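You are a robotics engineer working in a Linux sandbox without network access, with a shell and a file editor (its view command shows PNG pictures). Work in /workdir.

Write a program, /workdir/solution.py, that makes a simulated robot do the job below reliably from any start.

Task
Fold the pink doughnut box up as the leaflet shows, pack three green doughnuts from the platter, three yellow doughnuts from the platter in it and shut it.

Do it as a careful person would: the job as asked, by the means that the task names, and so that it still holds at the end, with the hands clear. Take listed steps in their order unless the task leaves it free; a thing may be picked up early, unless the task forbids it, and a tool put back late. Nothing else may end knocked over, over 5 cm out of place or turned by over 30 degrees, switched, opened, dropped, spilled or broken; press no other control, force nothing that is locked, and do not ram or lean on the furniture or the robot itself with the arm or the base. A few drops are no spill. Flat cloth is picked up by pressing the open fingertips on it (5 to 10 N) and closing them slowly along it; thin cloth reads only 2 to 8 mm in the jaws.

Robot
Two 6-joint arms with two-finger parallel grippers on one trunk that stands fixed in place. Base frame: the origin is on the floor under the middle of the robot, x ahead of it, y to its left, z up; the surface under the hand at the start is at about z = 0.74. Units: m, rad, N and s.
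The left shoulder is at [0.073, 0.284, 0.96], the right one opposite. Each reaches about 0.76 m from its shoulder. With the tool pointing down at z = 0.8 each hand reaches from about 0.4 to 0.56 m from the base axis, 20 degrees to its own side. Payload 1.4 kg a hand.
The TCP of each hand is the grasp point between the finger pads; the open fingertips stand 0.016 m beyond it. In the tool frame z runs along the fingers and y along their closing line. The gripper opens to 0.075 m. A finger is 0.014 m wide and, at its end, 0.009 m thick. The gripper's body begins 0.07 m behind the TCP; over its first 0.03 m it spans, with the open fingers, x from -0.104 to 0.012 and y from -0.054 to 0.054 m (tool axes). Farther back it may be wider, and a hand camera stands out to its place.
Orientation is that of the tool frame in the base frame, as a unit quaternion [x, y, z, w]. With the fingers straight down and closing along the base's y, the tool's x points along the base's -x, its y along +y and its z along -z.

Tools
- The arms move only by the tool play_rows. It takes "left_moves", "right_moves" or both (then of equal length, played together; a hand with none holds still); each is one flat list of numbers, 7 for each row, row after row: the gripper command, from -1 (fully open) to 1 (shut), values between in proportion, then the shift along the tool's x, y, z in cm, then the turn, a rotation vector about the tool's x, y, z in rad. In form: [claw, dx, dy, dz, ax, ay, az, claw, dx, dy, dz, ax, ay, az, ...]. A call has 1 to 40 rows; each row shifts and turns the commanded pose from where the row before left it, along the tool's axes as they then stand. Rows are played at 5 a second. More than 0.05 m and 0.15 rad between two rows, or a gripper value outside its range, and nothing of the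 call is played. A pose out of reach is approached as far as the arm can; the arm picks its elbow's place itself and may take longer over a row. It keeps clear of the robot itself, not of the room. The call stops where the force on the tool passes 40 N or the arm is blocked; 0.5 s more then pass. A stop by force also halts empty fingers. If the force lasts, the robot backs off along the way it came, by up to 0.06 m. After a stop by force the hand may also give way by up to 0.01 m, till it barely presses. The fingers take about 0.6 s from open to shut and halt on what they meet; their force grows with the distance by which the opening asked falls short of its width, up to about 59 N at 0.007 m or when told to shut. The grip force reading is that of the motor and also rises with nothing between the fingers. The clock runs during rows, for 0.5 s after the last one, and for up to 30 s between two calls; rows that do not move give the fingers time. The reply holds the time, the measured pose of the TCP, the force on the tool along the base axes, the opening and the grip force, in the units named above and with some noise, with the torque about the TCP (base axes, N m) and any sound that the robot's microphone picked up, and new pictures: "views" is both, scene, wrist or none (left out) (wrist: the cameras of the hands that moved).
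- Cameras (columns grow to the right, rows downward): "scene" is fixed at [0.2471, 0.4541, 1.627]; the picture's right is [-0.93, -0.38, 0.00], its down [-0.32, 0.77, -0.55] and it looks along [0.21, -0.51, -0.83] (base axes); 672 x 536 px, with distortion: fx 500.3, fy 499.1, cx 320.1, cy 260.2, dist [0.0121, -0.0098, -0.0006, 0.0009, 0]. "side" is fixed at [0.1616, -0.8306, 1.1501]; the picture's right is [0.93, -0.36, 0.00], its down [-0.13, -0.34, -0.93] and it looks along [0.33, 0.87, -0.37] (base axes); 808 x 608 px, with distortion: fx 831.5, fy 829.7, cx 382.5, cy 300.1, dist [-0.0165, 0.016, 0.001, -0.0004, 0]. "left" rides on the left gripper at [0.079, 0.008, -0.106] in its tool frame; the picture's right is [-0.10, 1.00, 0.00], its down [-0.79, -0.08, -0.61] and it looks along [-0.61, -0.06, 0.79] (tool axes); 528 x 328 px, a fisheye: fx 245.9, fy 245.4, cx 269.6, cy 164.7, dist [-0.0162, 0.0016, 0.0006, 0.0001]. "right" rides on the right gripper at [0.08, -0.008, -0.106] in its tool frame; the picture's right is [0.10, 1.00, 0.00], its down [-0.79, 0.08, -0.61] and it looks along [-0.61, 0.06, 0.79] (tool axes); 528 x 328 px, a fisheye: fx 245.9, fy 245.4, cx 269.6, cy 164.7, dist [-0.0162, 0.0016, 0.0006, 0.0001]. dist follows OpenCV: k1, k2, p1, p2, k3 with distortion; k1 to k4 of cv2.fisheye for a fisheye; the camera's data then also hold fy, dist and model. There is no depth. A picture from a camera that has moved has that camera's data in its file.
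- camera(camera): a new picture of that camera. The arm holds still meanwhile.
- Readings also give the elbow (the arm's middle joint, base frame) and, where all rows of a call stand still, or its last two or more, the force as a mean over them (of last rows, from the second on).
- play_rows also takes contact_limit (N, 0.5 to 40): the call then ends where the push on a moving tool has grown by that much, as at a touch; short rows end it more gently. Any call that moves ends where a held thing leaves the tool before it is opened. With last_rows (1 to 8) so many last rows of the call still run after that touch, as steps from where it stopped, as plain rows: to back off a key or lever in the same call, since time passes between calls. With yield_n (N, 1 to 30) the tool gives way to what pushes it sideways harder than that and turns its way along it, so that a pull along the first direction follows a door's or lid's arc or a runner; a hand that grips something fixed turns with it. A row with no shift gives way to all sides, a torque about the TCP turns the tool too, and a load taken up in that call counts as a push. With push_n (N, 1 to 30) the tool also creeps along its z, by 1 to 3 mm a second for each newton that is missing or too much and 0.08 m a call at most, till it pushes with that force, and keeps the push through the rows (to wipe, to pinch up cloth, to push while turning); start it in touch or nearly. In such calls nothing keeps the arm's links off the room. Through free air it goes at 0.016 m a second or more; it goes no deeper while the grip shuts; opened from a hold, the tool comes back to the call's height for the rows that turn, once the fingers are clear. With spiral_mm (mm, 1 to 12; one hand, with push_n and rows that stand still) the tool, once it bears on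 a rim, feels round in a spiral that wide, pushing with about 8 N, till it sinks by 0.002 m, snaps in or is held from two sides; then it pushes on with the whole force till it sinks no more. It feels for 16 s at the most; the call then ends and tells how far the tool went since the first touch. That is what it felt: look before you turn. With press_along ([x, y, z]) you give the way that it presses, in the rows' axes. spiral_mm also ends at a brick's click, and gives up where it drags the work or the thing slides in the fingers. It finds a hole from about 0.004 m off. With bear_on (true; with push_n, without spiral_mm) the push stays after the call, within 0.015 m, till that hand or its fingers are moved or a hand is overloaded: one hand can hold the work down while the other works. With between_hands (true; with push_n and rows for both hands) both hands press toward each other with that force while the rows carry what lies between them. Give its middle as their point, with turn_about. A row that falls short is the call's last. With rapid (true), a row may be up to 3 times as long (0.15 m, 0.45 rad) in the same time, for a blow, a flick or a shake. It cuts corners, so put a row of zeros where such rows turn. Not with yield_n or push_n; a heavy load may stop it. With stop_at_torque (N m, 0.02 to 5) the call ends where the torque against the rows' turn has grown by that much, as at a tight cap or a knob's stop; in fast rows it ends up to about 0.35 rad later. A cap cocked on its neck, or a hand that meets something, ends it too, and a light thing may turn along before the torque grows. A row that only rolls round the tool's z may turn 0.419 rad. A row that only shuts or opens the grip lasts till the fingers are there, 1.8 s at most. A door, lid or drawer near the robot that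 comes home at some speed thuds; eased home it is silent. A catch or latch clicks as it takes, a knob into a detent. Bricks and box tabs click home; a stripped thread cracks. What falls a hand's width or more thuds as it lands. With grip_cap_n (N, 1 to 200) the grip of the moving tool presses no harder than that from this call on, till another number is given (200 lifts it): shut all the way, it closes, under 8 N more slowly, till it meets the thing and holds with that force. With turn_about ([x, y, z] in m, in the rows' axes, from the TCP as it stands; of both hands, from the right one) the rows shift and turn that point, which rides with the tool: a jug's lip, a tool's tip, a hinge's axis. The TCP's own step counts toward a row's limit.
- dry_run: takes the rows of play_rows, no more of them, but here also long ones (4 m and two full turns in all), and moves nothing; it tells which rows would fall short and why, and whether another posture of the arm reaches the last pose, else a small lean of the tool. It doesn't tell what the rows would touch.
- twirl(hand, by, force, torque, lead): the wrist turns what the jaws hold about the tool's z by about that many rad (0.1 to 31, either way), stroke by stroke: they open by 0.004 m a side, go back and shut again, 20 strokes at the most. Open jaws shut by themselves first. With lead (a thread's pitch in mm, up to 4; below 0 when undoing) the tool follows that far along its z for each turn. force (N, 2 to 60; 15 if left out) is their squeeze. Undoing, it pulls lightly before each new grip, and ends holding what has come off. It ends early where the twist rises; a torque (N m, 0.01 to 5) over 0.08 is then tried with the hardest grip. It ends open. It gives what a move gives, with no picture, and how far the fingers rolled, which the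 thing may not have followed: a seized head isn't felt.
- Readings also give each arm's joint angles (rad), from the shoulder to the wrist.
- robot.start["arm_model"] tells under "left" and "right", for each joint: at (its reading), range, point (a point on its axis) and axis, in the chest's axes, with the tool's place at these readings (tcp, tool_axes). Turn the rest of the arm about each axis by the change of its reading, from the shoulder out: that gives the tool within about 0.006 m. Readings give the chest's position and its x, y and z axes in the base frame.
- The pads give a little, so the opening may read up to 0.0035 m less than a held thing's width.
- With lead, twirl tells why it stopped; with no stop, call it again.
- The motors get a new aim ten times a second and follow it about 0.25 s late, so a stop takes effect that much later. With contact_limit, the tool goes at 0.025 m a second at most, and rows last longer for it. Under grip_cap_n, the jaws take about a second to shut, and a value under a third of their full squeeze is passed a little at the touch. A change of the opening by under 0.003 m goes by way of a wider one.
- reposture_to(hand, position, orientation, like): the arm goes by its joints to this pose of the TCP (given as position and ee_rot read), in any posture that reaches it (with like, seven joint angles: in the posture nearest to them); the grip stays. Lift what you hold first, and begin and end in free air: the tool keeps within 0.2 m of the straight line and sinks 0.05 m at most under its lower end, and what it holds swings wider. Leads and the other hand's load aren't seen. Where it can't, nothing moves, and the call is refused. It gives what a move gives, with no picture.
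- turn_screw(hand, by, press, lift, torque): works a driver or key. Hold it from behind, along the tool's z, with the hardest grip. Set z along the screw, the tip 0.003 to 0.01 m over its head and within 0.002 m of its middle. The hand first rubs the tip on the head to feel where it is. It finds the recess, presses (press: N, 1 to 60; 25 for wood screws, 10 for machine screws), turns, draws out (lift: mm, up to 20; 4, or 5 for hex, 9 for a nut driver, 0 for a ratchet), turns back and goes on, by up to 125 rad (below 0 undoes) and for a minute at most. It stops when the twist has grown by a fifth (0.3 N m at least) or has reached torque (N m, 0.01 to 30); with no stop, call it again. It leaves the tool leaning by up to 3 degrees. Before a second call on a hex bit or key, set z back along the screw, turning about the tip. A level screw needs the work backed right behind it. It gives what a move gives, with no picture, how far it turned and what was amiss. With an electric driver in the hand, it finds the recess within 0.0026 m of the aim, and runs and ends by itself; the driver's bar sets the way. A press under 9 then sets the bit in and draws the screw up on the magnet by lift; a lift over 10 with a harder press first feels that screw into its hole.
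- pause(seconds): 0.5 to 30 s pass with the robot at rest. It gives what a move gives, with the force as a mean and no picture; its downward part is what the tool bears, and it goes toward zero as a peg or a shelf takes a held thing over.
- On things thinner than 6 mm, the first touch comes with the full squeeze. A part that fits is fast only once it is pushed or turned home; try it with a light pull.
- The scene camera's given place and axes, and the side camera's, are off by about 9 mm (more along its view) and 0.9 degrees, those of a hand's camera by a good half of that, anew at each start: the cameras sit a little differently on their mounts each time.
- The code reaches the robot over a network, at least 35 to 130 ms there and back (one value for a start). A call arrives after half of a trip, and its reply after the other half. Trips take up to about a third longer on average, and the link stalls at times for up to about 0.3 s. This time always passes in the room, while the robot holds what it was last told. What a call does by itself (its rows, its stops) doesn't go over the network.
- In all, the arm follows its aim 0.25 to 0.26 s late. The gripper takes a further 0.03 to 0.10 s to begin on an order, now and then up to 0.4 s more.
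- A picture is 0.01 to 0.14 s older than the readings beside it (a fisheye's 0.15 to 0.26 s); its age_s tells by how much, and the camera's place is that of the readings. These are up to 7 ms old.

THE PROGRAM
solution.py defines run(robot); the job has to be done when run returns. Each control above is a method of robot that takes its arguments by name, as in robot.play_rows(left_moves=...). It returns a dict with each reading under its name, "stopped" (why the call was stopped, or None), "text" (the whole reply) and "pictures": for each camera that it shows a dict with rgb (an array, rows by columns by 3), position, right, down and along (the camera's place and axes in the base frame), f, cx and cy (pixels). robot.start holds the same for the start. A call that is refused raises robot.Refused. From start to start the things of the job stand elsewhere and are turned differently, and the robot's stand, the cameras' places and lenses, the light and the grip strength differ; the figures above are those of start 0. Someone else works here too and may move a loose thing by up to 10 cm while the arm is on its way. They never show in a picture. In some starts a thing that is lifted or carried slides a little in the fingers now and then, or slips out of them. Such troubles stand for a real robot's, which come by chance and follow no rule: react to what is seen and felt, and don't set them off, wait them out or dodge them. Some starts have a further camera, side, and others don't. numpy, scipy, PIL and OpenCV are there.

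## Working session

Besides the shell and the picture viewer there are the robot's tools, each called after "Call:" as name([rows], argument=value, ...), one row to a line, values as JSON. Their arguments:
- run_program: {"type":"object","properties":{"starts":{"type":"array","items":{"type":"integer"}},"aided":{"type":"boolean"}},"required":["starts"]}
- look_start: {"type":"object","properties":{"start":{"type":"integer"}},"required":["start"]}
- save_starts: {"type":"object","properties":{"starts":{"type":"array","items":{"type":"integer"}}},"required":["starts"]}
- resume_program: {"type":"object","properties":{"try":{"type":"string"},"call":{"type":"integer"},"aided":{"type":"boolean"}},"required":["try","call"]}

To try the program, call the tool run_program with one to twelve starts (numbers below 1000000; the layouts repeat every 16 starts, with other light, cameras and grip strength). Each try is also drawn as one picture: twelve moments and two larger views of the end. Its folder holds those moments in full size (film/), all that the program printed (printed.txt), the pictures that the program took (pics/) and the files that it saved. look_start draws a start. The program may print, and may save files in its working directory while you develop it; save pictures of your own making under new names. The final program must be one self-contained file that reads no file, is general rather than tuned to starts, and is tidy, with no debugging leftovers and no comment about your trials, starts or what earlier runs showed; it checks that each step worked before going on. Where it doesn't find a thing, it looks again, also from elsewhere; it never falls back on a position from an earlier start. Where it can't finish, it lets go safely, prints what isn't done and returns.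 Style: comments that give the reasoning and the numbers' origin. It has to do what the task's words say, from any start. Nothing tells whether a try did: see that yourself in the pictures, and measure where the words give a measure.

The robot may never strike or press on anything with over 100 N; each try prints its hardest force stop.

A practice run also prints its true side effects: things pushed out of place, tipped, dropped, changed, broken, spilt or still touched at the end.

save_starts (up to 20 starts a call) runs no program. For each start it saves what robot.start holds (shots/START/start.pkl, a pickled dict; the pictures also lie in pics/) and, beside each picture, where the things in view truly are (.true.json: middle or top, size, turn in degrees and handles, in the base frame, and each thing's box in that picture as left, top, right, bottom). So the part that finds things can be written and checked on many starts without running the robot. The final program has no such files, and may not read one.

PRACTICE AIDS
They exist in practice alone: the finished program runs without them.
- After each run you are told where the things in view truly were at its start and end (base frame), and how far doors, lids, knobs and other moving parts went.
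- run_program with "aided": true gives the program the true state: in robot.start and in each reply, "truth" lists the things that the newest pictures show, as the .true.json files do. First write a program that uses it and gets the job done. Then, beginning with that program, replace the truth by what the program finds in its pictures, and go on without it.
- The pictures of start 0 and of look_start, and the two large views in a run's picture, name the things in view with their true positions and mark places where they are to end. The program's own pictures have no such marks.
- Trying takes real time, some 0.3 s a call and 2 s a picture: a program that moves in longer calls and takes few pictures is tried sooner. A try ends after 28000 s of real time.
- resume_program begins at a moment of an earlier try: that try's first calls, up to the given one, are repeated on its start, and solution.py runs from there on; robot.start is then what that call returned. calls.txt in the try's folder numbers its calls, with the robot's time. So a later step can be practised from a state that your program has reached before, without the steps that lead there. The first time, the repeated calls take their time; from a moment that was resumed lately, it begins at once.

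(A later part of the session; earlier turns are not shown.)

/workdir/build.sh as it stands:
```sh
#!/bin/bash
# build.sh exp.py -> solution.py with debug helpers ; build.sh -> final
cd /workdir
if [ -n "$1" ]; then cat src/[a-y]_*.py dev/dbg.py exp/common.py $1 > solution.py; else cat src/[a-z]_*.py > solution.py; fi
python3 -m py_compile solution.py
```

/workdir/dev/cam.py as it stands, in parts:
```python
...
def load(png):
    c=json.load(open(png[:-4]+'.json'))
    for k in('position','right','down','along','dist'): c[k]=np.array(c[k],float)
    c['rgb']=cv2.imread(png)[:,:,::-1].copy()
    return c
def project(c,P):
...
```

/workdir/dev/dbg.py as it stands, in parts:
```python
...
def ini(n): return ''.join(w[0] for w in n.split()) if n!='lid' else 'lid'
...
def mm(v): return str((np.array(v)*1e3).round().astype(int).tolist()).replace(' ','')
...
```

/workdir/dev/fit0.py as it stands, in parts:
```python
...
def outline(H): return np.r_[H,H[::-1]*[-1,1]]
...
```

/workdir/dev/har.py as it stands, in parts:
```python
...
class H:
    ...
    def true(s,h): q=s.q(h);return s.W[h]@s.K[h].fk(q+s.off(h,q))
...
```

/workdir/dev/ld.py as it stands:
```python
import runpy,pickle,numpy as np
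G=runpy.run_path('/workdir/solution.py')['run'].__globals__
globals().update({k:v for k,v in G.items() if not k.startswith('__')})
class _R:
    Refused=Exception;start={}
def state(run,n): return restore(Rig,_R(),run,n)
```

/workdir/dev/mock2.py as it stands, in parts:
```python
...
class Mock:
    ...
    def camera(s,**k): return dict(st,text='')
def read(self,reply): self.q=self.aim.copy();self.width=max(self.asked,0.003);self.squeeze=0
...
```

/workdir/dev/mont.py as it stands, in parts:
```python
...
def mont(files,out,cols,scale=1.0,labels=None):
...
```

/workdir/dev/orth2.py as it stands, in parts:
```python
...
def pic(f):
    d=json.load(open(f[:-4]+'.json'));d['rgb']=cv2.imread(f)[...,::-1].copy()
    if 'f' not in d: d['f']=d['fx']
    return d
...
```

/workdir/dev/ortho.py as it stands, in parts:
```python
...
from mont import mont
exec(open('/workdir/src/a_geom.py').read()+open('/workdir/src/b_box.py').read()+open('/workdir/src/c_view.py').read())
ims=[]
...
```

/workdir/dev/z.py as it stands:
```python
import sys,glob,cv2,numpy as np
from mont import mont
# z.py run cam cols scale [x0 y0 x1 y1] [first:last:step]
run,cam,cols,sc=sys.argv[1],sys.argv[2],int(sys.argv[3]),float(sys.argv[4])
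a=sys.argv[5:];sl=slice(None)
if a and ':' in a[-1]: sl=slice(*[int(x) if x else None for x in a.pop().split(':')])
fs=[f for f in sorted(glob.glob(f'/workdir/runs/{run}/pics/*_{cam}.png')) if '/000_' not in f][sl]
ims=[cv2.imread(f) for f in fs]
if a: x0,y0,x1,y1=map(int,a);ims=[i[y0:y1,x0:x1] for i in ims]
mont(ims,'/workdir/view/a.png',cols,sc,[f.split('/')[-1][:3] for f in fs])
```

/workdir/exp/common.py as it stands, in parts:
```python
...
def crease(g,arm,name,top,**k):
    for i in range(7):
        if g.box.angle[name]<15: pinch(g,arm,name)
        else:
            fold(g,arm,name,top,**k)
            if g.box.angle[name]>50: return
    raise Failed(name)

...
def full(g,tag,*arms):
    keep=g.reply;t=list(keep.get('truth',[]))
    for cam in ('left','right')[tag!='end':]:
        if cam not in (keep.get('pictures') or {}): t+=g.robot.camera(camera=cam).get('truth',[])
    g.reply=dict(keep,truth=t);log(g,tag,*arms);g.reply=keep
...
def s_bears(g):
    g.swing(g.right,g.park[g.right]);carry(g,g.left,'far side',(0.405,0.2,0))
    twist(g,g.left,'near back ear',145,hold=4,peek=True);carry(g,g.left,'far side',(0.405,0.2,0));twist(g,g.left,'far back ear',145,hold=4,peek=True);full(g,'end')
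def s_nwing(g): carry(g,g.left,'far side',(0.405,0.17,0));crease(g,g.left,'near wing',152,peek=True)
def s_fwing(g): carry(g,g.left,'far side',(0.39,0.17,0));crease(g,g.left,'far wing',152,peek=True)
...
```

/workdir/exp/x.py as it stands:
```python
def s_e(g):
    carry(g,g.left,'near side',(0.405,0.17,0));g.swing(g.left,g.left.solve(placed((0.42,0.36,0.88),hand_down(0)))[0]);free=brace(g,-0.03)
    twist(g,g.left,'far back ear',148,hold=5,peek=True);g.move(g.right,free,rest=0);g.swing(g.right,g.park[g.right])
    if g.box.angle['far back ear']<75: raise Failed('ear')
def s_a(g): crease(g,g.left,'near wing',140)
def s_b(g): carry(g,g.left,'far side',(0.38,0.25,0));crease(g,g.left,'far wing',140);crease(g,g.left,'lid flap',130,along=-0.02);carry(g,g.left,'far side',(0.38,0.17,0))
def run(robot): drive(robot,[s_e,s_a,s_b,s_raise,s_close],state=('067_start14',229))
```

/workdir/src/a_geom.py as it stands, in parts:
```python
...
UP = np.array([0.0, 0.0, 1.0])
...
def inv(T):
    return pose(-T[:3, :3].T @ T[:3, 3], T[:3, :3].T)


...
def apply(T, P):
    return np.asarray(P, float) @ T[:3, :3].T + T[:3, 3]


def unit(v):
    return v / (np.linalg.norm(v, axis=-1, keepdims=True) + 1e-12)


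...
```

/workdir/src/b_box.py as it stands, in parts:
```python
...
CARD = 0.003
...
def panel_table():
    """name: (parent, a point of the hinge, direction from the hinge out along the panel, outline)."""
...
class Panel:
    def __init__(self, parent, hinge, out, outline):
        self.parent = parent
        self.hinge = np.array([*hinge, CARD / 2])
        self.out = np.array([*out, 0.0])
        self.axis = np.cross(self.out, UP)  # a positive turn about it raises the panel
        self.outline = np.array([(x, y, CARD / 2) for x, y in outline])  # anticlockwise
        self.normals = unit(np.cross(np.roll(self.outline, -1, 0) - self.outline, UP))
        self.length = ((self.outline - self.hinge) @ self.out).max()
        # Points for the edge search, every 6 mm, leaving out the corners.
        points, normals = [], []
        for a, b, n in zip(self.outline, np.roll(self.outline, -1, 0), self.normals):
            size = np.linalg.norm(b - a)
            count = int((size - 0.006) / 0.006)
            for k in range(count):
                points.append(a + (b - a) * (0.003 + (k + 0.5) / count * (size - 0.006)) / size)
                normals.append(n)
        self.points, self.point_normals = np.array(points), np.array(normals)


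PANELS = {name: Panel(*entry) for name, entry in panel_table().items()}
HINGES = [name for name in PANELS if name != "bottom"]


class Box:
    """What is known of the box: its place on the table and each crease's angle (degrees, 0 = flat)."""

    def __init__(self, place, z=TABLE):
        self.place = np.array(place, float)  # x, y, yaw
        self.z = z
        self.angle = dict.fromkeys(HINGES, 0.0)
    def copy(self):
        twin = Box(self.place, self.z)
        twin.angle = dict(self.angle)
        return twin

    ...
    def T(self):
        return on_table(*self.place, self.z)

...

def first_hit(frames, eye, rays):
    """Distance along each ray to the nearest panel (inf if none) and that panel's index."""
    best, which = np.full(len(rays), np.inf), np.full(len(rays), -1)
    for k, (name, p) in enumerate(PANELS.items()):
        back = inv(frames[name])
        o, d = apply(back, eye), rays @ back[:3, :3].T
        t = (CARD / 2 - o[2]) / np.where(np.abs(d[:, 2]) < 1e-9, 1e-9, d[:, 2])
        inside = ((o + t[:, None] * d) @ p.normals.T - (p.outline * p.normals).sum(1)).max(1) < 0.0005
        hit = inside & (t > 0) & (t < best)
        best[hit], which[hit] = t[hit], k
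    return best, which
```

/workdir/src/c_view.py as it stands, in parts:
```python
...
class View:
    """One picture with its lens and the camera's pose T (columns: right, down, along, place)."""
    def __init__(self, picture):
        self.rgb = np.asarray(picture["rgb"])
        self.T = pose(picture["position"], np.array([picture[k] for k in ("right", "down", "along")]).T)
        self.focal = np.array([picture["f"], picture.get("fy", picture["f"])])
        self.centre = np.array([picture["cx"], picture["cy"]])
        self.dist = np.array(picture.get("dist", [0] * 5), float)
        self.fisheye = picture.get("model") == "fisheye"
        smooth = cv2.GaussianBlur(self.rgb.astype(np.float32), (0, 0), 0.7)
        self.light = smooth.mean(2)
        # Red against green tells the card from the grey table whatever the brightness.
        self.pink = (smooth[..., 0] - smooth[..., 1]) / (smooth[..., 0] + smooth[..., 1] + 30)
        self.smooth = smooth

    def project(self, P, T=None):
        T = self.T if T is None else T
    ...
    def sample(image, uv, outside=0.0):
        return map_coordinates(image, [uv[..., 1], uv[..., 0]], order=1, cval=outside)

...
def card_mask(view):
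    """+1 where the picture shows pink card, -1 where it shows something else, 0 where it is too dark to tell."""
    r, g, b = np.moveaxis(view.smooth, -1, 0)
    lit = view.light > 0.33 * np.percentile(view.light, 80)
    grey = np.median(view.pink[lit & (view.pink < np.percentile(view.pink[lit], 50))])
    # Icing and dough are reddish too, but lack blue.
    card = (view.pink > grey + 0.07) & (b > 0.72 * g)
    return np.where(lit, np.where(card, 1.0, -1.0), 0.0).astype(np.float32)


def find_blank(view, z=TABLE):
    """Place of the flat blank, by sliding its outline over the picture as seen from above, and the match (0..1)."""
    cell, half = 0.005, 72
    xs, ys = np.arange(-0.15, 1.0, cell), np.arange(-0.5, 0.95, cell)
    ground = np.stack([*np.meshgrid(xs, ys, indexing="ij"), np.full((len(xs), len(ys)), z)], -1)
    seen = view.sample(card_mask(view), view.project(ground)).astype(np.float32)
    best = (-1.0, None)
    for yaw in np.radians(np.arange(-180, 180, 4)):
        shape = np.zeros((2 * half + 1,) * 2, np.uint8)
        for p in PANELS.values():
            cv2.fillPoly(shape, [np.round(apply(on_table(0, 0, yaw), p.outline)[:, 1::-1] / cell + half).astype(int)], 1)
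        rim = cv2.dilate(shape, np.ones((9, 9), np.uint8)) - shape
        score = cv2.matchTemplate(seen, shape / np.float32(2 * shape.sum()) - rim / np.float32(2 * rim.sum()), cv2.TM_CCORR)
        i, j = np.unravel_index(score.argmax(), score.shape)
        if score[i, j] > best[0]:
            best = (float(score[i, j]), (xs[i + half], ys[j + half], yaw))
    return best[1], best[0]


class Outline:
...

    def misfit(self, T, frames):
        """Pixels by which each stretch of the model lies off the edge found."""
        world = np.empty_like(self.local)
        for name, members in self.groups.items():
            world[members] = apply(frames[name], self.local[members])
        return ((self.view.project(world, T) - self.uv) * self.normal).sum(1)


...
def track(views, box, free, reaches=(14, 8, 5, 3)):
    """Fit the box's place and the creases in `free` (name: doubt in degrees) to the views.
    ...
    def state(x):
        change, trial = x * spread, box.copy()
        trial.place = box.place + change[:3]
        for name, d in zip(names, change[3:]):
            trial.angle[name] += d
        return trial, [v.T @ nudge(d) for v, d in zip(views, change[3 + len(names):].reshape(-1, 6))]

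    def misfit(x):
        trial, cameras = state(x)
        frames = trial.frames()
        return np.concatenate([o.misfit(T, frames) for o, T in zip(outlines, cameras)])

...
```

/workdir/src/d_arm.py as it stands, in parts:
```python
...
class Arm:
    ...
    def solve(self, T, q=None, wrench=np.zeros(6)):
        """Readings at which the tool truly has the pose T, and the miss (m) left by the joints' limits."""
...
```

```bash
cd /workdir/dev; cat orth2.py mont.py; cat > lay.py <<'E'
from ld import *
import cv2,json
from mont import mont
ims=[]
for s in range(16):
    st=pickle.load(open(f'../shots/{s}/start.pkl','rb'));v=View(st['pictures']['scene'])
    c=0.004;xs=np.arange(1.0,0.0,-c);ys=np.arange(1.0,-0.5,-c)
    G=np.stack([*np.meshgrid(xs,ys,indexing='ij'),np.full((len(xs),len(ys)),0.74)],-1);uv=v.project(G).astype(np.float32)
    im=cv2.remap(v.rgb[...,::-1].copy(),uv[...,0],uv[...,1],cv2.INTER_LINEAR)
    for x in np.arange(0.1,1,0.1):
        for y in np.arange(-0.4,1,0.1): cv2.circle(im,(int((1-y)/c),int((1-x)/c)),1,(0,0,255) if abs(y-0.3)<.01 or abs(x-.4)<.01 else (255,255,0),-1)
    ims.append(im)
mont(ims,'../view/a.png',4,1.0,[str(s) for s in range(16)])
E
python3 lay.py
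```

```text
from ld import *
import json,glob,sys
def pic(f):
    d=json.load(open(f[:-4]+'.json'));d['rgb']=cv2.imread(f)[...,::-1].copy()
    if 'f' not in d: d['f']=d['fx']
    return d
if __name__=='__main__':
  ims=[]
  for f in sorted(glob.glob('/workdir/runs/059_start14/pics/*_[lr]*.png'))[2:14]:
    v=View(pic(f));pl,m=find_blank(v);b=Box(pl);T,d,sh=locate_camera(v,b,(30,20,12,8,5,3,3));c=apply(inv(b.T),T[:3,3]);print(f[-12:],round(sh,2),mm(c))
    if sh>0.8 and np.linalg.norm(c-[0,-0.12,0])<0.36:
        xs=np.arange(-0.115,0.115,0.00019);ys=np.r_[np.arange(-0.065,-0.088,-0.00019),np.arange(-0.175,-0.195,-0.00019)]
        P=np.stack([*np.meshgrid(xs,ys),np.full((len(ys),len(xs)),0.003)],-1);uv=v.project(apply(b.T,P),T).astype(np.float32)
        im=cv2.remap(v.rgb[...,::-1].copy(),uv[...,0],uv[...,1],cv2.INTER_CUBIC)
        for y in(-0.07,-0.075,-0.08,-0.18,-0.185,-0.19):
            r=np.argmin(abs(ys-y));im[r,::25]=(0,255,255);cv2.putText(im,str(y),(2,r),0,0.4,(255,255,0))
        for x in np.arange(-0.1,0.11,0.02): cv2.putText(im,f'|{x*1e3:.0f}',(np.argmin(abs(xs-x)),125),0,0.4,(255,255,0))
        ims.append(im)
  cv2.imwrite('/workdir/view/a.png',np.vstack(ims[:4]))
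import sys,cv2,numpy as np
def mont(files,out,cols,scale=1.0,labels=None):
    ims=[]
    for i,f in enumerate(files):
        im=cv2.imread(f) if isinstance(f,str) else f
        if im is None: im=np.zeros((100,100,3),np.uint8)
        if scale!=1: im=cv2.resize(im,None,fx=scale,fy=scale,interpolation=cv2.INTER_AREA if scale<1 else cv2.INTER_CUBIC)
        im=im.copy()
        if labels: cv2.putText(im,str(labels[i]),(4,16),0,0.5,(0,255,255),1)
        ims.append(im)
    h=max(i.shape[0] for i in ims);w=max(i.shape[1] for i in ims)
    rows=(len(ims)+cols-1)//cols
    M=np.zeros((rows*h,cols*w,3),np.uint8)
    for k,im in enumerate(ims):
        M[k//cols*h:k//cols*h+im.shape[0],k%cols*w:k%cols*w+im.shape[1]]=im
    cv2.imwrite(out,M)
if __name__=='__main__':
    mont(sys.argv[4:],sys.argv[1],int(sys.argv[2]),float(sys.argv[3]),[f.split('/')[-1][:-4] for f in sys.argv[4:]])
```

View /workdir/view/a.png

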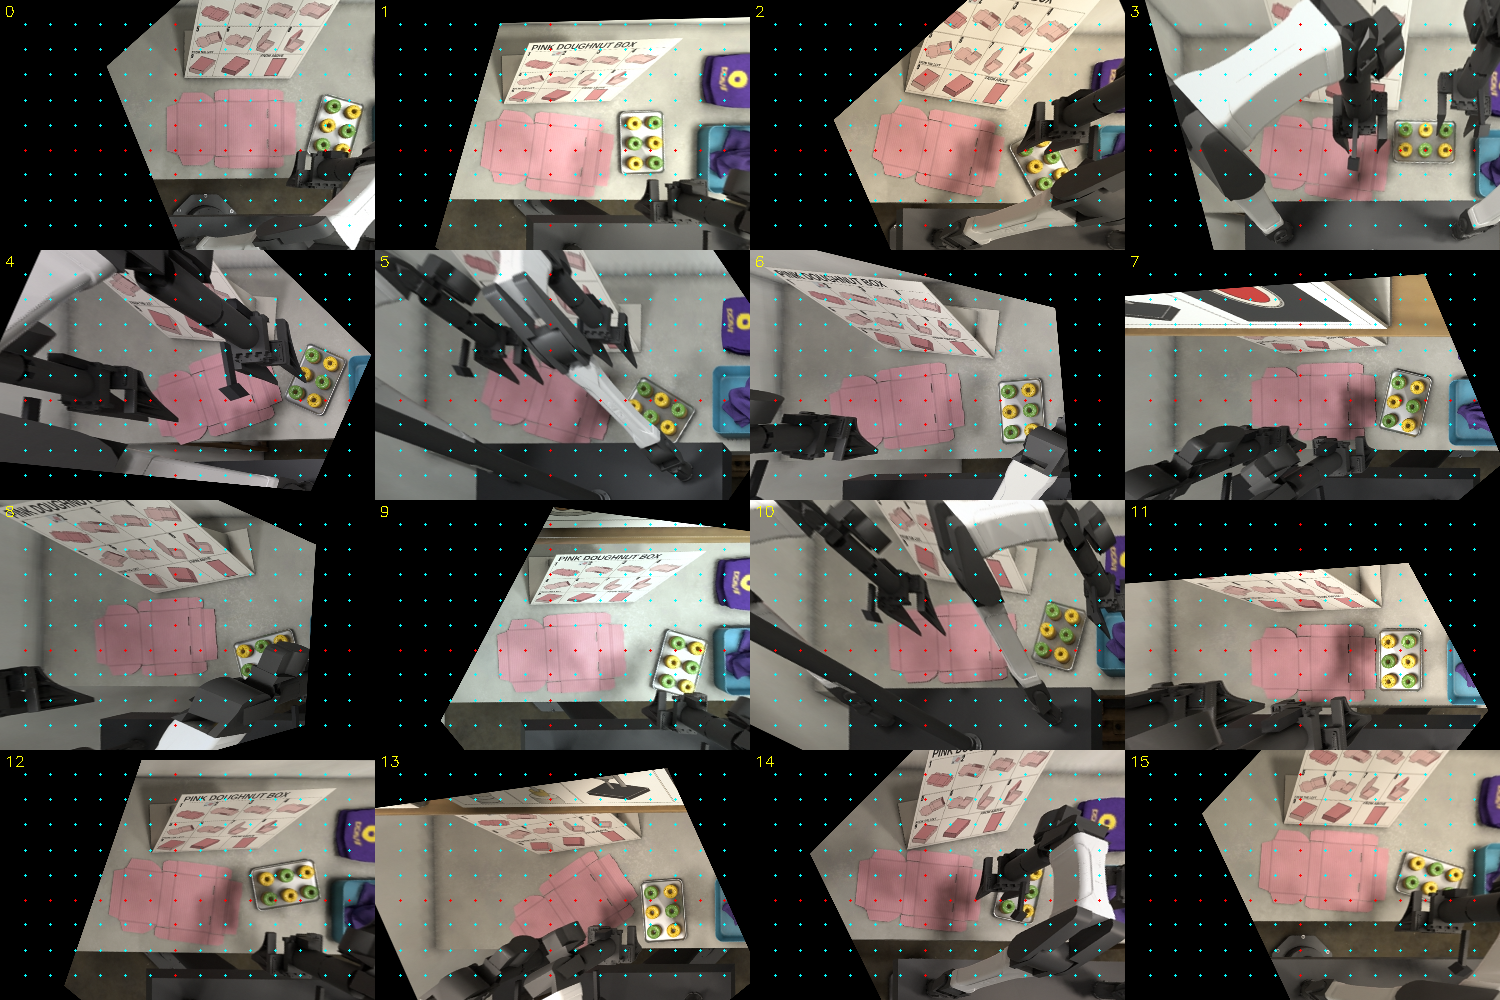

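```bash
cd /workdir/dev; ls ../runs/076_start14/pics/*.png | wc -l; python3 z.py 076_start14 left 3 0.95 0:12:1
```

```text
64
```

View /workdir/view/a.png

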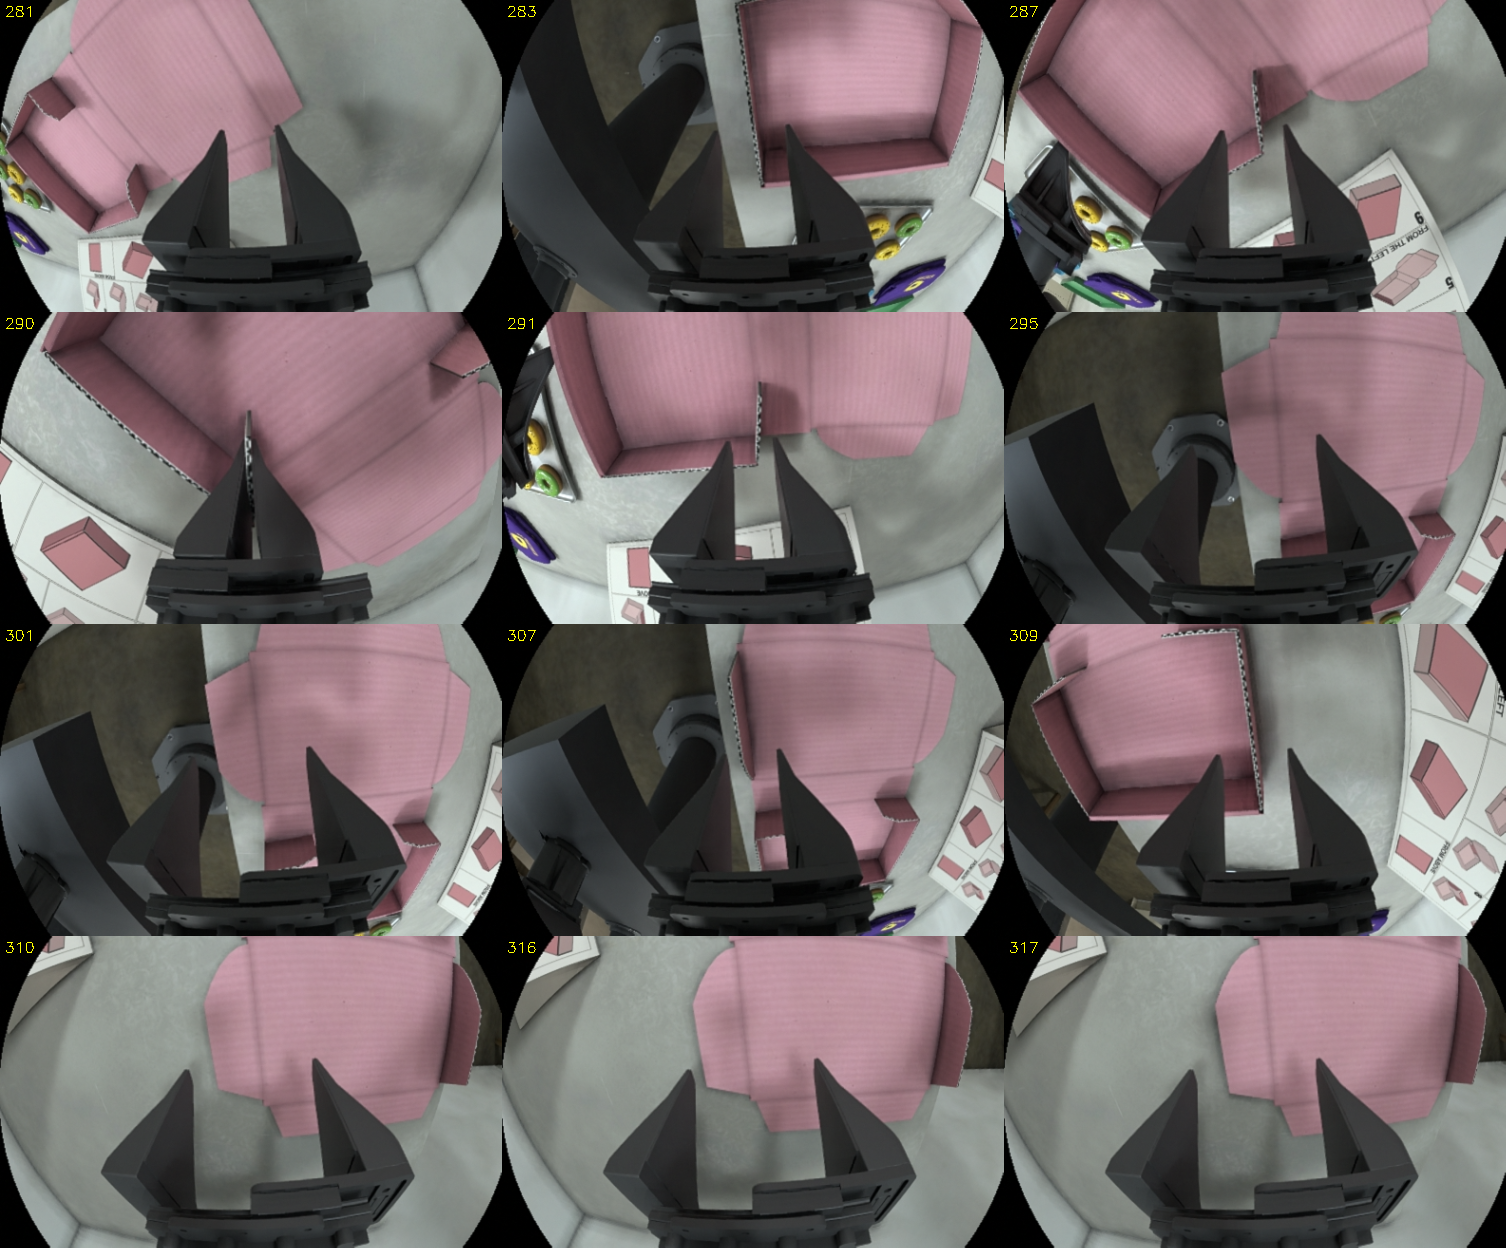

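```bash
cd /workdir; ls runs/076_start14/pics | head -12; cat runs/076_start14/pics/281_left.json; echo; python3 - <<'E'
import pickle
st=pickle.load(open('shots/14/start.pkl','rb'))
print([k for k in st]);print({k:(v if k!='rgb' else v.shape) for k,v in st['pictures']['left'].items()})
print(st['text'][:1500])
E
cat shots/14/pics/000_scene.true.json | head -c 2500; for r in runs/*; do n=$(ls $r/pics 2>/dev/null | wc -l); [ $n -gt 0 ] && echo $r $n; done
```

```text
276_right.json
276_right.png
279_scene.json
279_scene.png
280_right.json
280_right.png
281_left.json
281_left.png
283_left.json
283_left.png
287_left.json
287_left.png
{"position": [0.3178, 0.4557, 0.9676], "right": [0.0877, 0.9957, 0.0276], "down": [0.8128, -0.0876, 0.5759], "along": [0.5759, -0.0281, -0.817], "f": 245.9, "cx": 269.6, "cy": 164.7, "fy": 245.4, "dist": [-0.0162, 0.0016, 0.0006, 0.0001], "model": "fisheye", "age_s": 0.194}
['stopped', 'text', 'clock', 'left_position', 'left_ee_rot', 'left_contact_force', 'left_ft_torque', 'left_grip_width', 'left_grasp_force', 'left_joint angles', 'left_elbow', 'right_position', 'right_ee_rot', 'right_contact_force', 'right_ft_torque', 'right_grip_width', 'right_grasp_force', 'right_joint angles', 'right_elbow', 'chest position', 'chest axes', 'pictures', 'arm_model']
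{'position': array([0.2717, 0.1837, 1.0602]), 'right': array([ 0.0995,  0.995 , -0.0063]), 'down': array([ 0.7877, -0.0749,  0.6116]), 'along': array([ 0.608 , -0.0658, -0.7912]), 'f': 245.9, 'cx': 269.6, 'cy': 164.7, 'fy': 245.4, 'dist': array([-0.0162,  0.0016,  0.0006,  0.0001]), 'model': 'fisheye', 'age_s': 0.165, 'rgb': (328, 528, 3)}
clock: 0.0
left_position: [0.352, 0.1764, 0.9531]
left_ee_rot: [0.001, 1.0, -0.003, -0.001]
left_contact_force: [0.0, -0.2, 0.4]
left_ft_torque: [-0.03, 0.01, 0.01]
left_grip_width: 0.0749
left_grasp_force: 0.0
left_joint angles: [0.349, 0.332, 0.0, 1.543, 1.267, 1.564, 0.347]
left_elbow: [0.1601, 0.2651, 1.2079]
right_position: [0.3118, -0.1164, 0.9878]
right_ee_rot: [-0.001, 1.0, 0.003, -0.001]
right_contact_force: [-0.5, 0.0, -0.1]
right_ft_torque: [0.02, 0.02, 0.0]
right_grip_width: 0.075
right_grasp_force: 0.0
right_joint angles: [0.553, 0.291, 0.0, 1.459, 1.389, 1.564, 0.552]
right_elbow: [0.1414, -0.2488, 1.2154]
chest position: [0.0003, 0.0001, 0.9599]
chest axes: [[1.0, 0.0, 0.0], [0.0, 1.0, 0.0], [0.0, 0.0, 1.0]]
{"time_s": 0.0, "things": [{"name": "pink doughnut box", "centre": [0.449, 0.243, 0.741], "size": [0.218, 0.163, 0.003], "yaw": -5.0, "tilt": 0, "foot_top_z": [0.74, 0.743], "box": [190, 253, 333, 368]}, {"name": "green doughnut", "centre": [0.445, -0.131, 0.755], "size": [0.056, 0.056, 0.023], "yaw": -69.0, "tilt": 0, "foot_top_z": [0.744, 0.767], "box": [335, 167, 359, 188]}, {"name": "pink doughnut box inside", "top": [0.449, 0.245, 0.743], "size": [0.191, 0.126], "yaw": -5.0}, {"name": "green doughnut", "centre": [0.385, -0.039, 0.755], "size": [0.056, 0.056, 0.023], "yaw": 78.0, "tilt": 0, "foot_top_z": [0.744, 0.767], "box": [342, 203, 367, 227]}, {"name": "green doughnut", "centre": [0.537, -0.07, 0.755], "size":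 [0.056, 0.056, 0.023], "yaw": 2.0, "tilt": 0, "foot_top_z": [0.744, 0.767]}, {"name": "yellow doughnut", "centre": [0.522, -0.147, 0.755], "size": [0.056, 0.056, 0.023], "yaw": 73.0, "tilt": 0, "foot_top_z": [0.744, 0.767], "box": [318, 153, 332, 171]}, {"name": "yellow doughnut", "centre": [0.369, -0.115, 0.755], "size": [0.056, 0.056, 0.023], "yaw": 149.0, "tilt": 0, "foot_top_z": [0.744, 0.767], "box": [363, 183, 388, 199]}, {"name": "yellow doughnut", "centre": [0.461, -0.055, 0.755], "size": [0.056, 0.056, 0.023], "yaw": -140.0, "tilt": 0, "foot_top_z": [0.744, 0.767]}, {"name": "pink doughnut box left front ear", "centre": [0.307, 0.148, 0.741], "handles": [[0.315, 0.125, 0.741]], "moves": "turns", "axis": [-1.0, 0.09, 0.0], "pivot": [0.309, 0.177, 0.741], "now": -0.0, "shut_open": [90.0, 0.0], "box": [334, 282, 364, 314]}, {"name": "pink doughnut box left side", "centre": [0.316, 0.255, 0.741], "moves": "turns", "axis": [0.09, 1.0, 0.0], "pivot": [0.341, 0.253, 0.741], "now": 0.0, "shut_open": [90.0, 0.0], "box": [286, 303, 354, 380]}, {"name": "pink doughnut box front wall", "centre": [0.44, 0.138, 0.741], "moves": "turns", "axis": [-1.0, 0.09, 0.0], "pivot": [0.442, 0.162, 0.741], "now": -0.0, "shut_open": [90.0, 0.0], "box": [242, 238, 346, 301]}, {"name": "pink doughnut box wall top", "centre": [0.437, 0.11, 0.741], "moves": "turns", "axis": [-1.0, 0.09, 0.0], "pivot": [0.438, 0.113, 0.741], "now": -0.0, "shut_open": [90.0, 0.0], "box": [257, 237, 346, 283]}, {"name": "pink doughnut box inner wall", "centre": [0.435, 0.083, 0.741], "handles": [[0.434, 0.066, 0.741]], "moves": "turns", "axis": [-1.0, 0.09, 0.0], "pivot": [0.437, 0.107, 0.741], "now": -0.0, "shut_open": [90.0, 0.0], "box": [259, 223, 356, 280]}, {"name": "platter",runs/076_start14 128
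```

```bash
cd /workdir; cp -r src /workdir/dev/src_old; cp exp/common.py exp/common8.py
python3 - <<'E'
import re
s=open('src/b_box.py').read()
s=s.replace('''        self.points, self.point_normals = np.array(points), np.array(normals)


PANELS = {name: Panel(*entry) for name, entry in panel_table().items()}
HINGES = [name for name in PANELS if name != "bottom"]
''','''        self.points, self.point_normals = np.array(points), np.array(normals)

    def beyond(self, P):
        """How far points in the blank's plane lie outside the outline."""
        return (P @ self.normals.T - (self.outline * self.normals).sum(1)).max(-1)


PANELS = {name: Panel(*entry) for name, entry in panel_table().items()}
HINGES = [name for name in PANELS if name != "bottom"]
# Which of each panel's points lie on a cut edge rather than on a crease.
CUT = {name: np.all([other.beyond(p.points) > 0.0012 for key, other in PANELS.items()
                     if key == p.parent or other.parent == name], axis=0) for name, p in PANELS.items()}
''')
s=s[:s.index('def first_hit')].rstrip()+'''

    def edge_points(self):
        frames = self.frames()
        return np.concatenate([apply(frames[name], p.points) for name, p in PANELS.items()])

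    def clearance(self, P):
        """Distance of each point from the card."""
        frames, out = self.frames(), []
        for name, p in PANELS.items():
            local = apply(inv(frames[name]), P)
            out.append(np.hypot(np.maximum(p.beyond(local), 0), local[..., 2] - CARD / 2))
        return np.min(out, axis=0) - CARD / 2


def first_hit(frames, eye, rays):
    """Distance along each ray to the nearest panel, inf if there is none."""
    best = np.full(len(rays), np.inf)
    for name, p in PANELS.items():
        back = inv(frames[name])
        o, d = apply(back, eye), rays @ back[:3, :3].T
        t = (CARD / 2 - o[2]) / np.where(np.abs(d[:, 2]) < 1e-9, 1e-9, d[:, 2])
        hit = (p.beyond(o + t[:, None] * d) < 0.0005) & (t > 0) & (t < best)
        best[hit] = t[hit]
    return best
'''
open('src/b_box.py','w').write(s)

s=open('src/c_view.py').read()
a=s.index('def find_blank');b=s.index('    def misfit(self, T, frames):')
new='''def search_box(view, box, yaws):
    """Place of the box as it is folded, by sliding its silhouette over the picture as thrown on the table,
    and how well that matches (0..1)."""
    cell, half = 0.005, 100
    xs, ys = np.arange(-0.3, 1.15, cell), np.arange(-0.65, 1.1, cell)
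    ground = np.stack([*np.meshgrid(xs, ys, indexing="ij"), np.full((len(xs), len(ys)), box.z)], -1)
    seen = view.sample(card_mask(view), view.project(ground)).astype(np.float32)
    eye, trial, best = view.T[:3, 3], box.copy(), (-1.0, None)
    for yaw in yaws:
        trial.place[2] = yaw
        shape, frames = np.zeros((2 * half + 1,) * 2, np.uint8), trial.frames()
        for name, p in PANELS.items():
            rays = apply(frames[name], p.outline) - eye
            thrown = eye + rays * (eye[2] - box.z) / np.maximum(-rays[:, 2:], 0.02)
            cv2.fillPoly(shape, [np.round((thrown[:, :2] - box.place[:2])[:, ::-1] / cell + half).astype(int)], 1)
        rim = cv2.dilate(shape, np.ones((9, 9), np.uint8)) - shape
        score = cv2.matchTemplate(seen, shape / np.float32(2 * shape.sum()) - rim / np.float32(2 * rim.sum()), cv2.TM_CCORR)
        i, j = np.unravel_index(score.argmax(), score.shape)
        if score[i, j] > best[0]:
            best = (float(score[i, j]), np.array([xs[i + half], ys[j + half], yaw]))
    return best[1], best[0]


class Outline:
    """The stretches of the box's edges where a camera should see the pink end, and where it does.
    It ends against the background, and on both sides of a cut edge, which shows the pale inside of the card."""

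    def __init__(self, view, T, box, reach):
        frames, eye = box.frames(), T[:3, 3]
        names = np.concatenate([[name] * len(p.points) for name, p in PANELS.items()])
        local, cut = np.concatenate([p.points for p in PANELS.values()]), np.concatenate(list(CUT.values()))
        world = box.edge_points()
        outward = np.concatenate([p.point_normals @ frames[name][:3, :3].T for name, p in PANELS.items()])
        upward = np.concatenate([np.tile(frames[name][:3, 2], (len(p.points), 1)) for name, p in PANELS.items()])
        face = np.sign(((eye - world) * upward).sum(1))[:, None]  # the one that is turned to the camera
        rim = face * upward * 0.4 * CARD
        near, far = view.project(world + rim, T), view.project(world - rim, T)
        tangent = unit(view.project(world + rim + 0.001 * np.cross(upward, outward), T) - near)
        normal = np.c_[tangent[:, 1], -tangent[:, 0]]
        facing = ((eye - world) * outward).sum(1) > 0
        away = view.project(world + rim + 0.001 * outward - facing[:, None] * rim, T) - near
        normal *= np.sign((away * normal).sum(1))[:, None]
        probe = world - rim + 0.001 * outward - eye
        pale = cut & facing & (((far - near) * normal).sum(1) > 2)
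        pale &= first_hit(frames, eye, unit(probe)) > np.linalg.norm(probe, axis=1) - 0.001

        def card(uv):
            return np.isfinite(first_hit(frames, eye, view.rays(uv, T)))

        keep = np.r_[card(near - 4 * normal) & (pale | ~card(near + 4 * normal)), pale & card(far + 4 * normal)]
        uv, normal, tangent = np.r_[near, far], np.r_[normal, -normal], np.r_[tangent, tangent]
        keep &= (uv > 4).all(1) & (uv < np.array(view.rgb.shape[1::-1]) - 5).all(1)
        uv, normal, tangent = uv[keep], normal[keep], tangent[keep]
        local, names = np.r_[local + face * UP * 0.4 * CARD, local - face * UP * 0.4 * CARD][keep], np.r_[names, names][keep]

        steps = np.arange(-reach - 3, reach + 3.01, 0.5)
        lines = uv[:, None] + normal[:, None] * steps[None, :, None] + np.multiply.outer([-2, 0, 2], tangent)[:, :, None]
        pink, light = view.sample(view.pink, lines, np.nan).mean(0), view.sample(view.light, lines).mean(0)
        drop = np.nan_to_num(pink[:, :-6] - pink[:, 6:])
        drop[np.minimum(light[:, :-6], light[:, 6:]) < view.dark] = 0
        k, i = np.clip(drop.argmax(1), 1, drop.shape[1] - 2), np.arange(len(uv))
        a, b, c = drop[i, k - 1], drop[i, k], drop[i, k + 1]
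        offset = steps[k + 3] + 0.5 * np.clip(0.5 * (a - c) / np.minimum(a - 2 * b + c, -1e-6), -1, 1)
        found = (b > 0.035) & (light[i, np.minimum(k + 9, len(steps) - 1)] > view.dark)
        self.expected = int((light[:, len(steps) // 2 - 6:len(steps) // 2 + 7].min(1) > view.dark).sum())
        self.view, self.normal = view, normal[found]
        self.uv = (uv + normal * offset[:, None])[found]
        self.local, self.names = local[found], names[found]
        self.groups = {name: self.names == name for name in set(self.names)}

'''
s=s[:a]+new+s[b:]
s=s.replace('''        self.smooth = smooth
''','''        self.smooth = smooth
        self.dark = 0.33 * np.percentile(self.light, 80)  # fingers, arms and floor are darker than this
''').replace("lit = view.light > 0.33 * np.percentile(view.light, 80)","lit = view.light > view.dark")
open('src/c_view.py','w').write(s)
E
cat > dev/t4.py <<'E'
from ld import *
from orth2 import pic
from mont import mont
import time
g=state('076_start14',246)
def view(f):
    v=View(pic(f));arm=g.left if 'left' in f else g.right
    Tn=v.T@inv(arm.mount);keep=arm.fitted;arm.fitted=keep*0;q,e=arm.solve(Tn);arm.fitted=keep;arm.wrench=np.zeros(6);v.T=arm.camera(q);return v
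def draw(v,b):
    im=cv2.resize(v.rgb[...,::-1].copy(),None,fx=2,fy=2,interpolation=cv2.INTER_CUBIC);o=Outline(v,v.T,b,3)
    for p in v.project(b.edge_points()): cv2.circle(im,tuple((p*2+.5).astype(int).tolist()),1,(255,0,0),-1)
    for p in o.uv: cv2.circle(im,tuple((p*2+.5).astype(int).tolist()),2,(0,255,0),-1)
    return im
if __name__=='__main__':
  ims=[]
  for n in('291','287','309','295'):
    v=view(f'/workdir/runs/076_start14/pics/{n}_left.png');b=g.box.copy()
    if n=='287': b.angle['far back ear']=61
    if n=='309': b.angle['near wing']=82
    t=time.time();pl,m=search_box(v,b,np.radians(np.arange(-40,41,4)));print(mm(pl),mm(b.place),m,time.time()-t)
    b.place=pl;t=time.time()
    b,sh,d=track([v],b,{k:5 for k in HINGES if b.angle[k]>10},(20,12,7,4,3));print(n,sh,mm(b.place),{ini(k):(round(b.angle[k]),round(d[k],1)) for k in d},time.time()-t)
    ims.append(draw(v,b))
  mont(ims,'/workdir/view/a.png',2,0.75)
E
./build.sh exp/x.py; cd dev; python3 t4.py
```

```text
[400,165,0] [403,165,7] 0.526224672794342 0.4212045669555664
291 0.7919463087248322 [404,165,10] {'fw': (91, np.float64(1.3)), 'wt': (80, np.float64(5.0)), 'iw': (100, np.float64(5.0)), 'fs': (90, np.float64(1.0)), 'ffe': (90, np.float64(5.0)), 'fbe': (82, np.float64(0.6)), 'ns': (89, np.float64(5.0)), 'nfe': (90, np.float64(5.0)), 'nbe': (82, np.float64(5.0))} 0.3070030212402344
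[410,175,0] [403,165,7] 0.4928526282310486 0.4603550434112549
287 0.7514450867052023 [405,167,11] {'fw': (89, np.float64(1.6)), 'wt': (66, np.float64(3.1)), 'iw': (98, np.float64(5.0)), 'fs': (90, np.float64(0.9)), 'ffe': (90, np.float64(5.0)), 'fbe': (60, np.float64(0.6)), 'ns': (90, np.float64(1.7)), 'nfe': (90, np.float64(5.0)), 'nbe': (82, np.float64(5.0))} 0.314255952835083
[375,260,0] [403,165,7] 0.3263501226902008 0.35203075408935547
309 0.8536585365853658 [370,248,-2] {'fw': (90, np.float64(1.4)), 'wt': (79, np.float64(5.0)), 'iw': (100, np.float64(5.0)), 'fs': (82, np.float64(0.4)), 'ffe': (87, np.float64(3.9)), 'fbe': (83, np.float64(0.9)), 'ns': (97, np.float64(1.6)), 'nw': (82, np.float64(5.0)), 'nfe': (90, np.float64(5.0)), 'nbe': (84, np.float64(1.0))} 0.3314511775970459
[405,165,0] [403,165,7] 0.5298101305961609 0.3516571521759033
295 0.8987341772151899 [404,165,12] {'fw': (92, np.float64(1.9)), 'wt': (75, np.float64(4.0)), 'iw': (100, np.float64(5.0)), 'fs': (90, np.float64(1.3)), 'ffe': (89, np.float64(4.8)), 'fbe': (82, np.float64(5.0)), 'ns': (88, np.float64(2.0)), 'nfe': (90, np.float64(5.0)), 'nbe': (82, np.float64(5.0))} 0.32183122634887695
```

View /workdir/view/a.png

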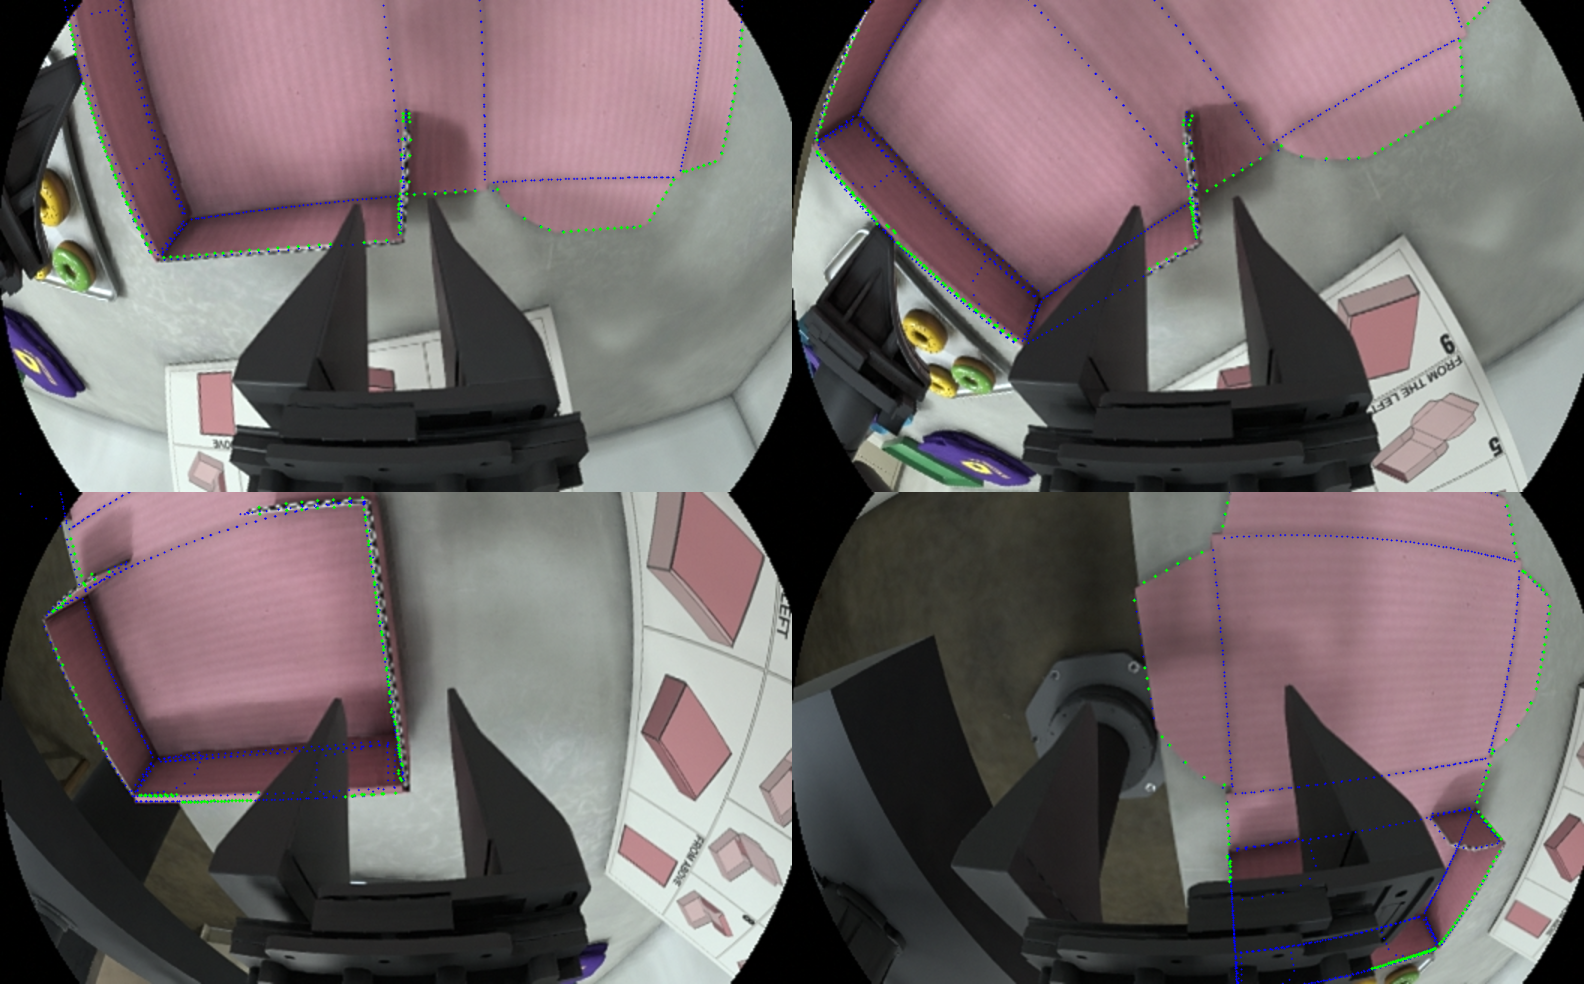

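```bash
cd /workdir/dev; cat > t5.py <<'E'
from ld import *
import json
from mont import mont
ims=[]
for s in range(16):
    st=pickle.load(open(f'../shots/{s}/start.pkl','rb'))
    for cam in('right','scene'):
        v=View(st['pictures'][cam]);T=json.load(open(f'../shots/{s}/pics/000_{cam}.true.json'))['things']
        c=v.smooth[(v.light>v.dark)];ch=c/c.sum(1,keepdims=True);grey=np.median(ch[(ch.max(1)-ch.min(1))<0.1],0);o=f'{s} {cam} grey{mm(grey)}'
        for col in('green','yellow'):
            P=[]
            for t in T:
                if t['name']==col+' doughnut' and 'box' in t:
                    l,u,r,b=t['box'];p=v.smooth[max(u,0):b,max(l,0):r].reshape(-1,3)/grey/3;q=p/p.sum(1,keepdims=True);k=(q[:,2]<0.27)&(p.mean(1)>v.dark)
                    if k.sum()>30: P.append(q[k])
                    if cam=='right' and r-l>25 and len(ims)<60 and l>0 and u>0: ims.append(cv2.resize(v.rgb[u:b,l:r,::-1],(100,100)))
            if P: P=np.concatenate(P);o+=f' {col} r-g{mm(np.percentile(P[:,0]-P[:,1],[10,50,75,90]))} b{mm(np.percentile(P[:,2],[10,50,90]))}'
        if cam=='right' or s%4==0: print(o)
mont(ims,'../view/a.png',15)
E
python3 t5.py
```

```text
0 right grey[347,342,311] green r-g[-124,-95,-70,11] b[212,236,261] yellow r-g[-4,20,49,77] b[143,175,232]
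0 scene grey[342,340,317] green r-g[-127,-99,-74,30] b[204,238,262] yellow r-g[30,54,70,91] b[126,164,226]
1 right grey[359,342,300] green r-g[-123,-83,3,67] b[197,228,260] yellow r-g[22,57,80,98] b[127,169,248]
2 right grey[369,338,293] green r-g[-124,-100,-87,-56] b[210,235,263] yellow r-g[-5,26,44,68] b[151,196,245]
3 right grey[344,338,318] green r-g[-130,-102,-83,-15] b[210,237,262] yellow r-g[24,54,69,79] b[119,166,231]
4 right grey[345,334,320] green r-g[-137,-105,-84,21] b[206,232,261] yellow r-g[48,68,75,87] b[122,147,222]
4 scene grey[343,332,324] green r-g[-147,-111,-57,81] b[199,221,258] yellow r-g[51,72,82,98] b[113,134,224]
5 right grey[322,341,336] green r-g[-144,-117,-101,-87] b[215,240,263] yellow r-g[45,66,72,76] b[121,150,217]
6 right grey[340,333,327] green r-g[-120,-86,-6,65] b[208,234,261] yellow r-g[-2,33,71,92] b[142,180,242]
7 right grey[348,338,314] green r-g[-134,-104,-87,-24] b[211,236,262] yellow r-g[31,52,63,79] b[128,161,229]
8 right grey[360,336,304] green r-g[-124,-90,-10,62] b[202,233,262] yellow r-g[42,65,78,96] b[119,156,233]
8 scene grey[341,339,320] green r-g[-144,-113,-92,5] b[198,230,261] yellow r-g[45,69,81,105] b[111,137,218]
9 right grey[354,339,307] green r-g[-116,-86,-7,59] b[202,236,262] yellow r-g[-4,29,68,95] b[147,199,248]
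10 right grey[354,340,307] green r-g[-116,-74,29,68] b[197,232,260] yellow r-g[41,65,78,96] b[119,164,244]
11 right grey[348,332,320] green r-g[-129,-103,-86,-41] b[211,238,263] yellow r-g[0,28,46,65] b[151,193,247]
12 right grey[356,338,306] green r-g[-141,-109,-85,20] b[204,228,259] yellow r-g[51,70,77,93] b[110,137,214]
12 scene grey[354,338,309] green r-g[-119,-96,-58,54] b[198,240,263] yellow r-g[42,64,76,97] b[124,161,229]
13 right grey[362,336,302] green r-g[-127,-103,-87,-61] b[212,235,263] yellow r-g[1,40,59,71] b[128,171,237]
14 right grey[347,338,314] green r-g[-135,-104,-81,18] b[208,231,261] yellow r-g[29,50,64,84] b[130,155,225]
15 right grey[355,342,303] green r-g[-128,-100,-75,25] b[207,233,260] yellow r-g[1,24,57,88] b[151,199,239]
```

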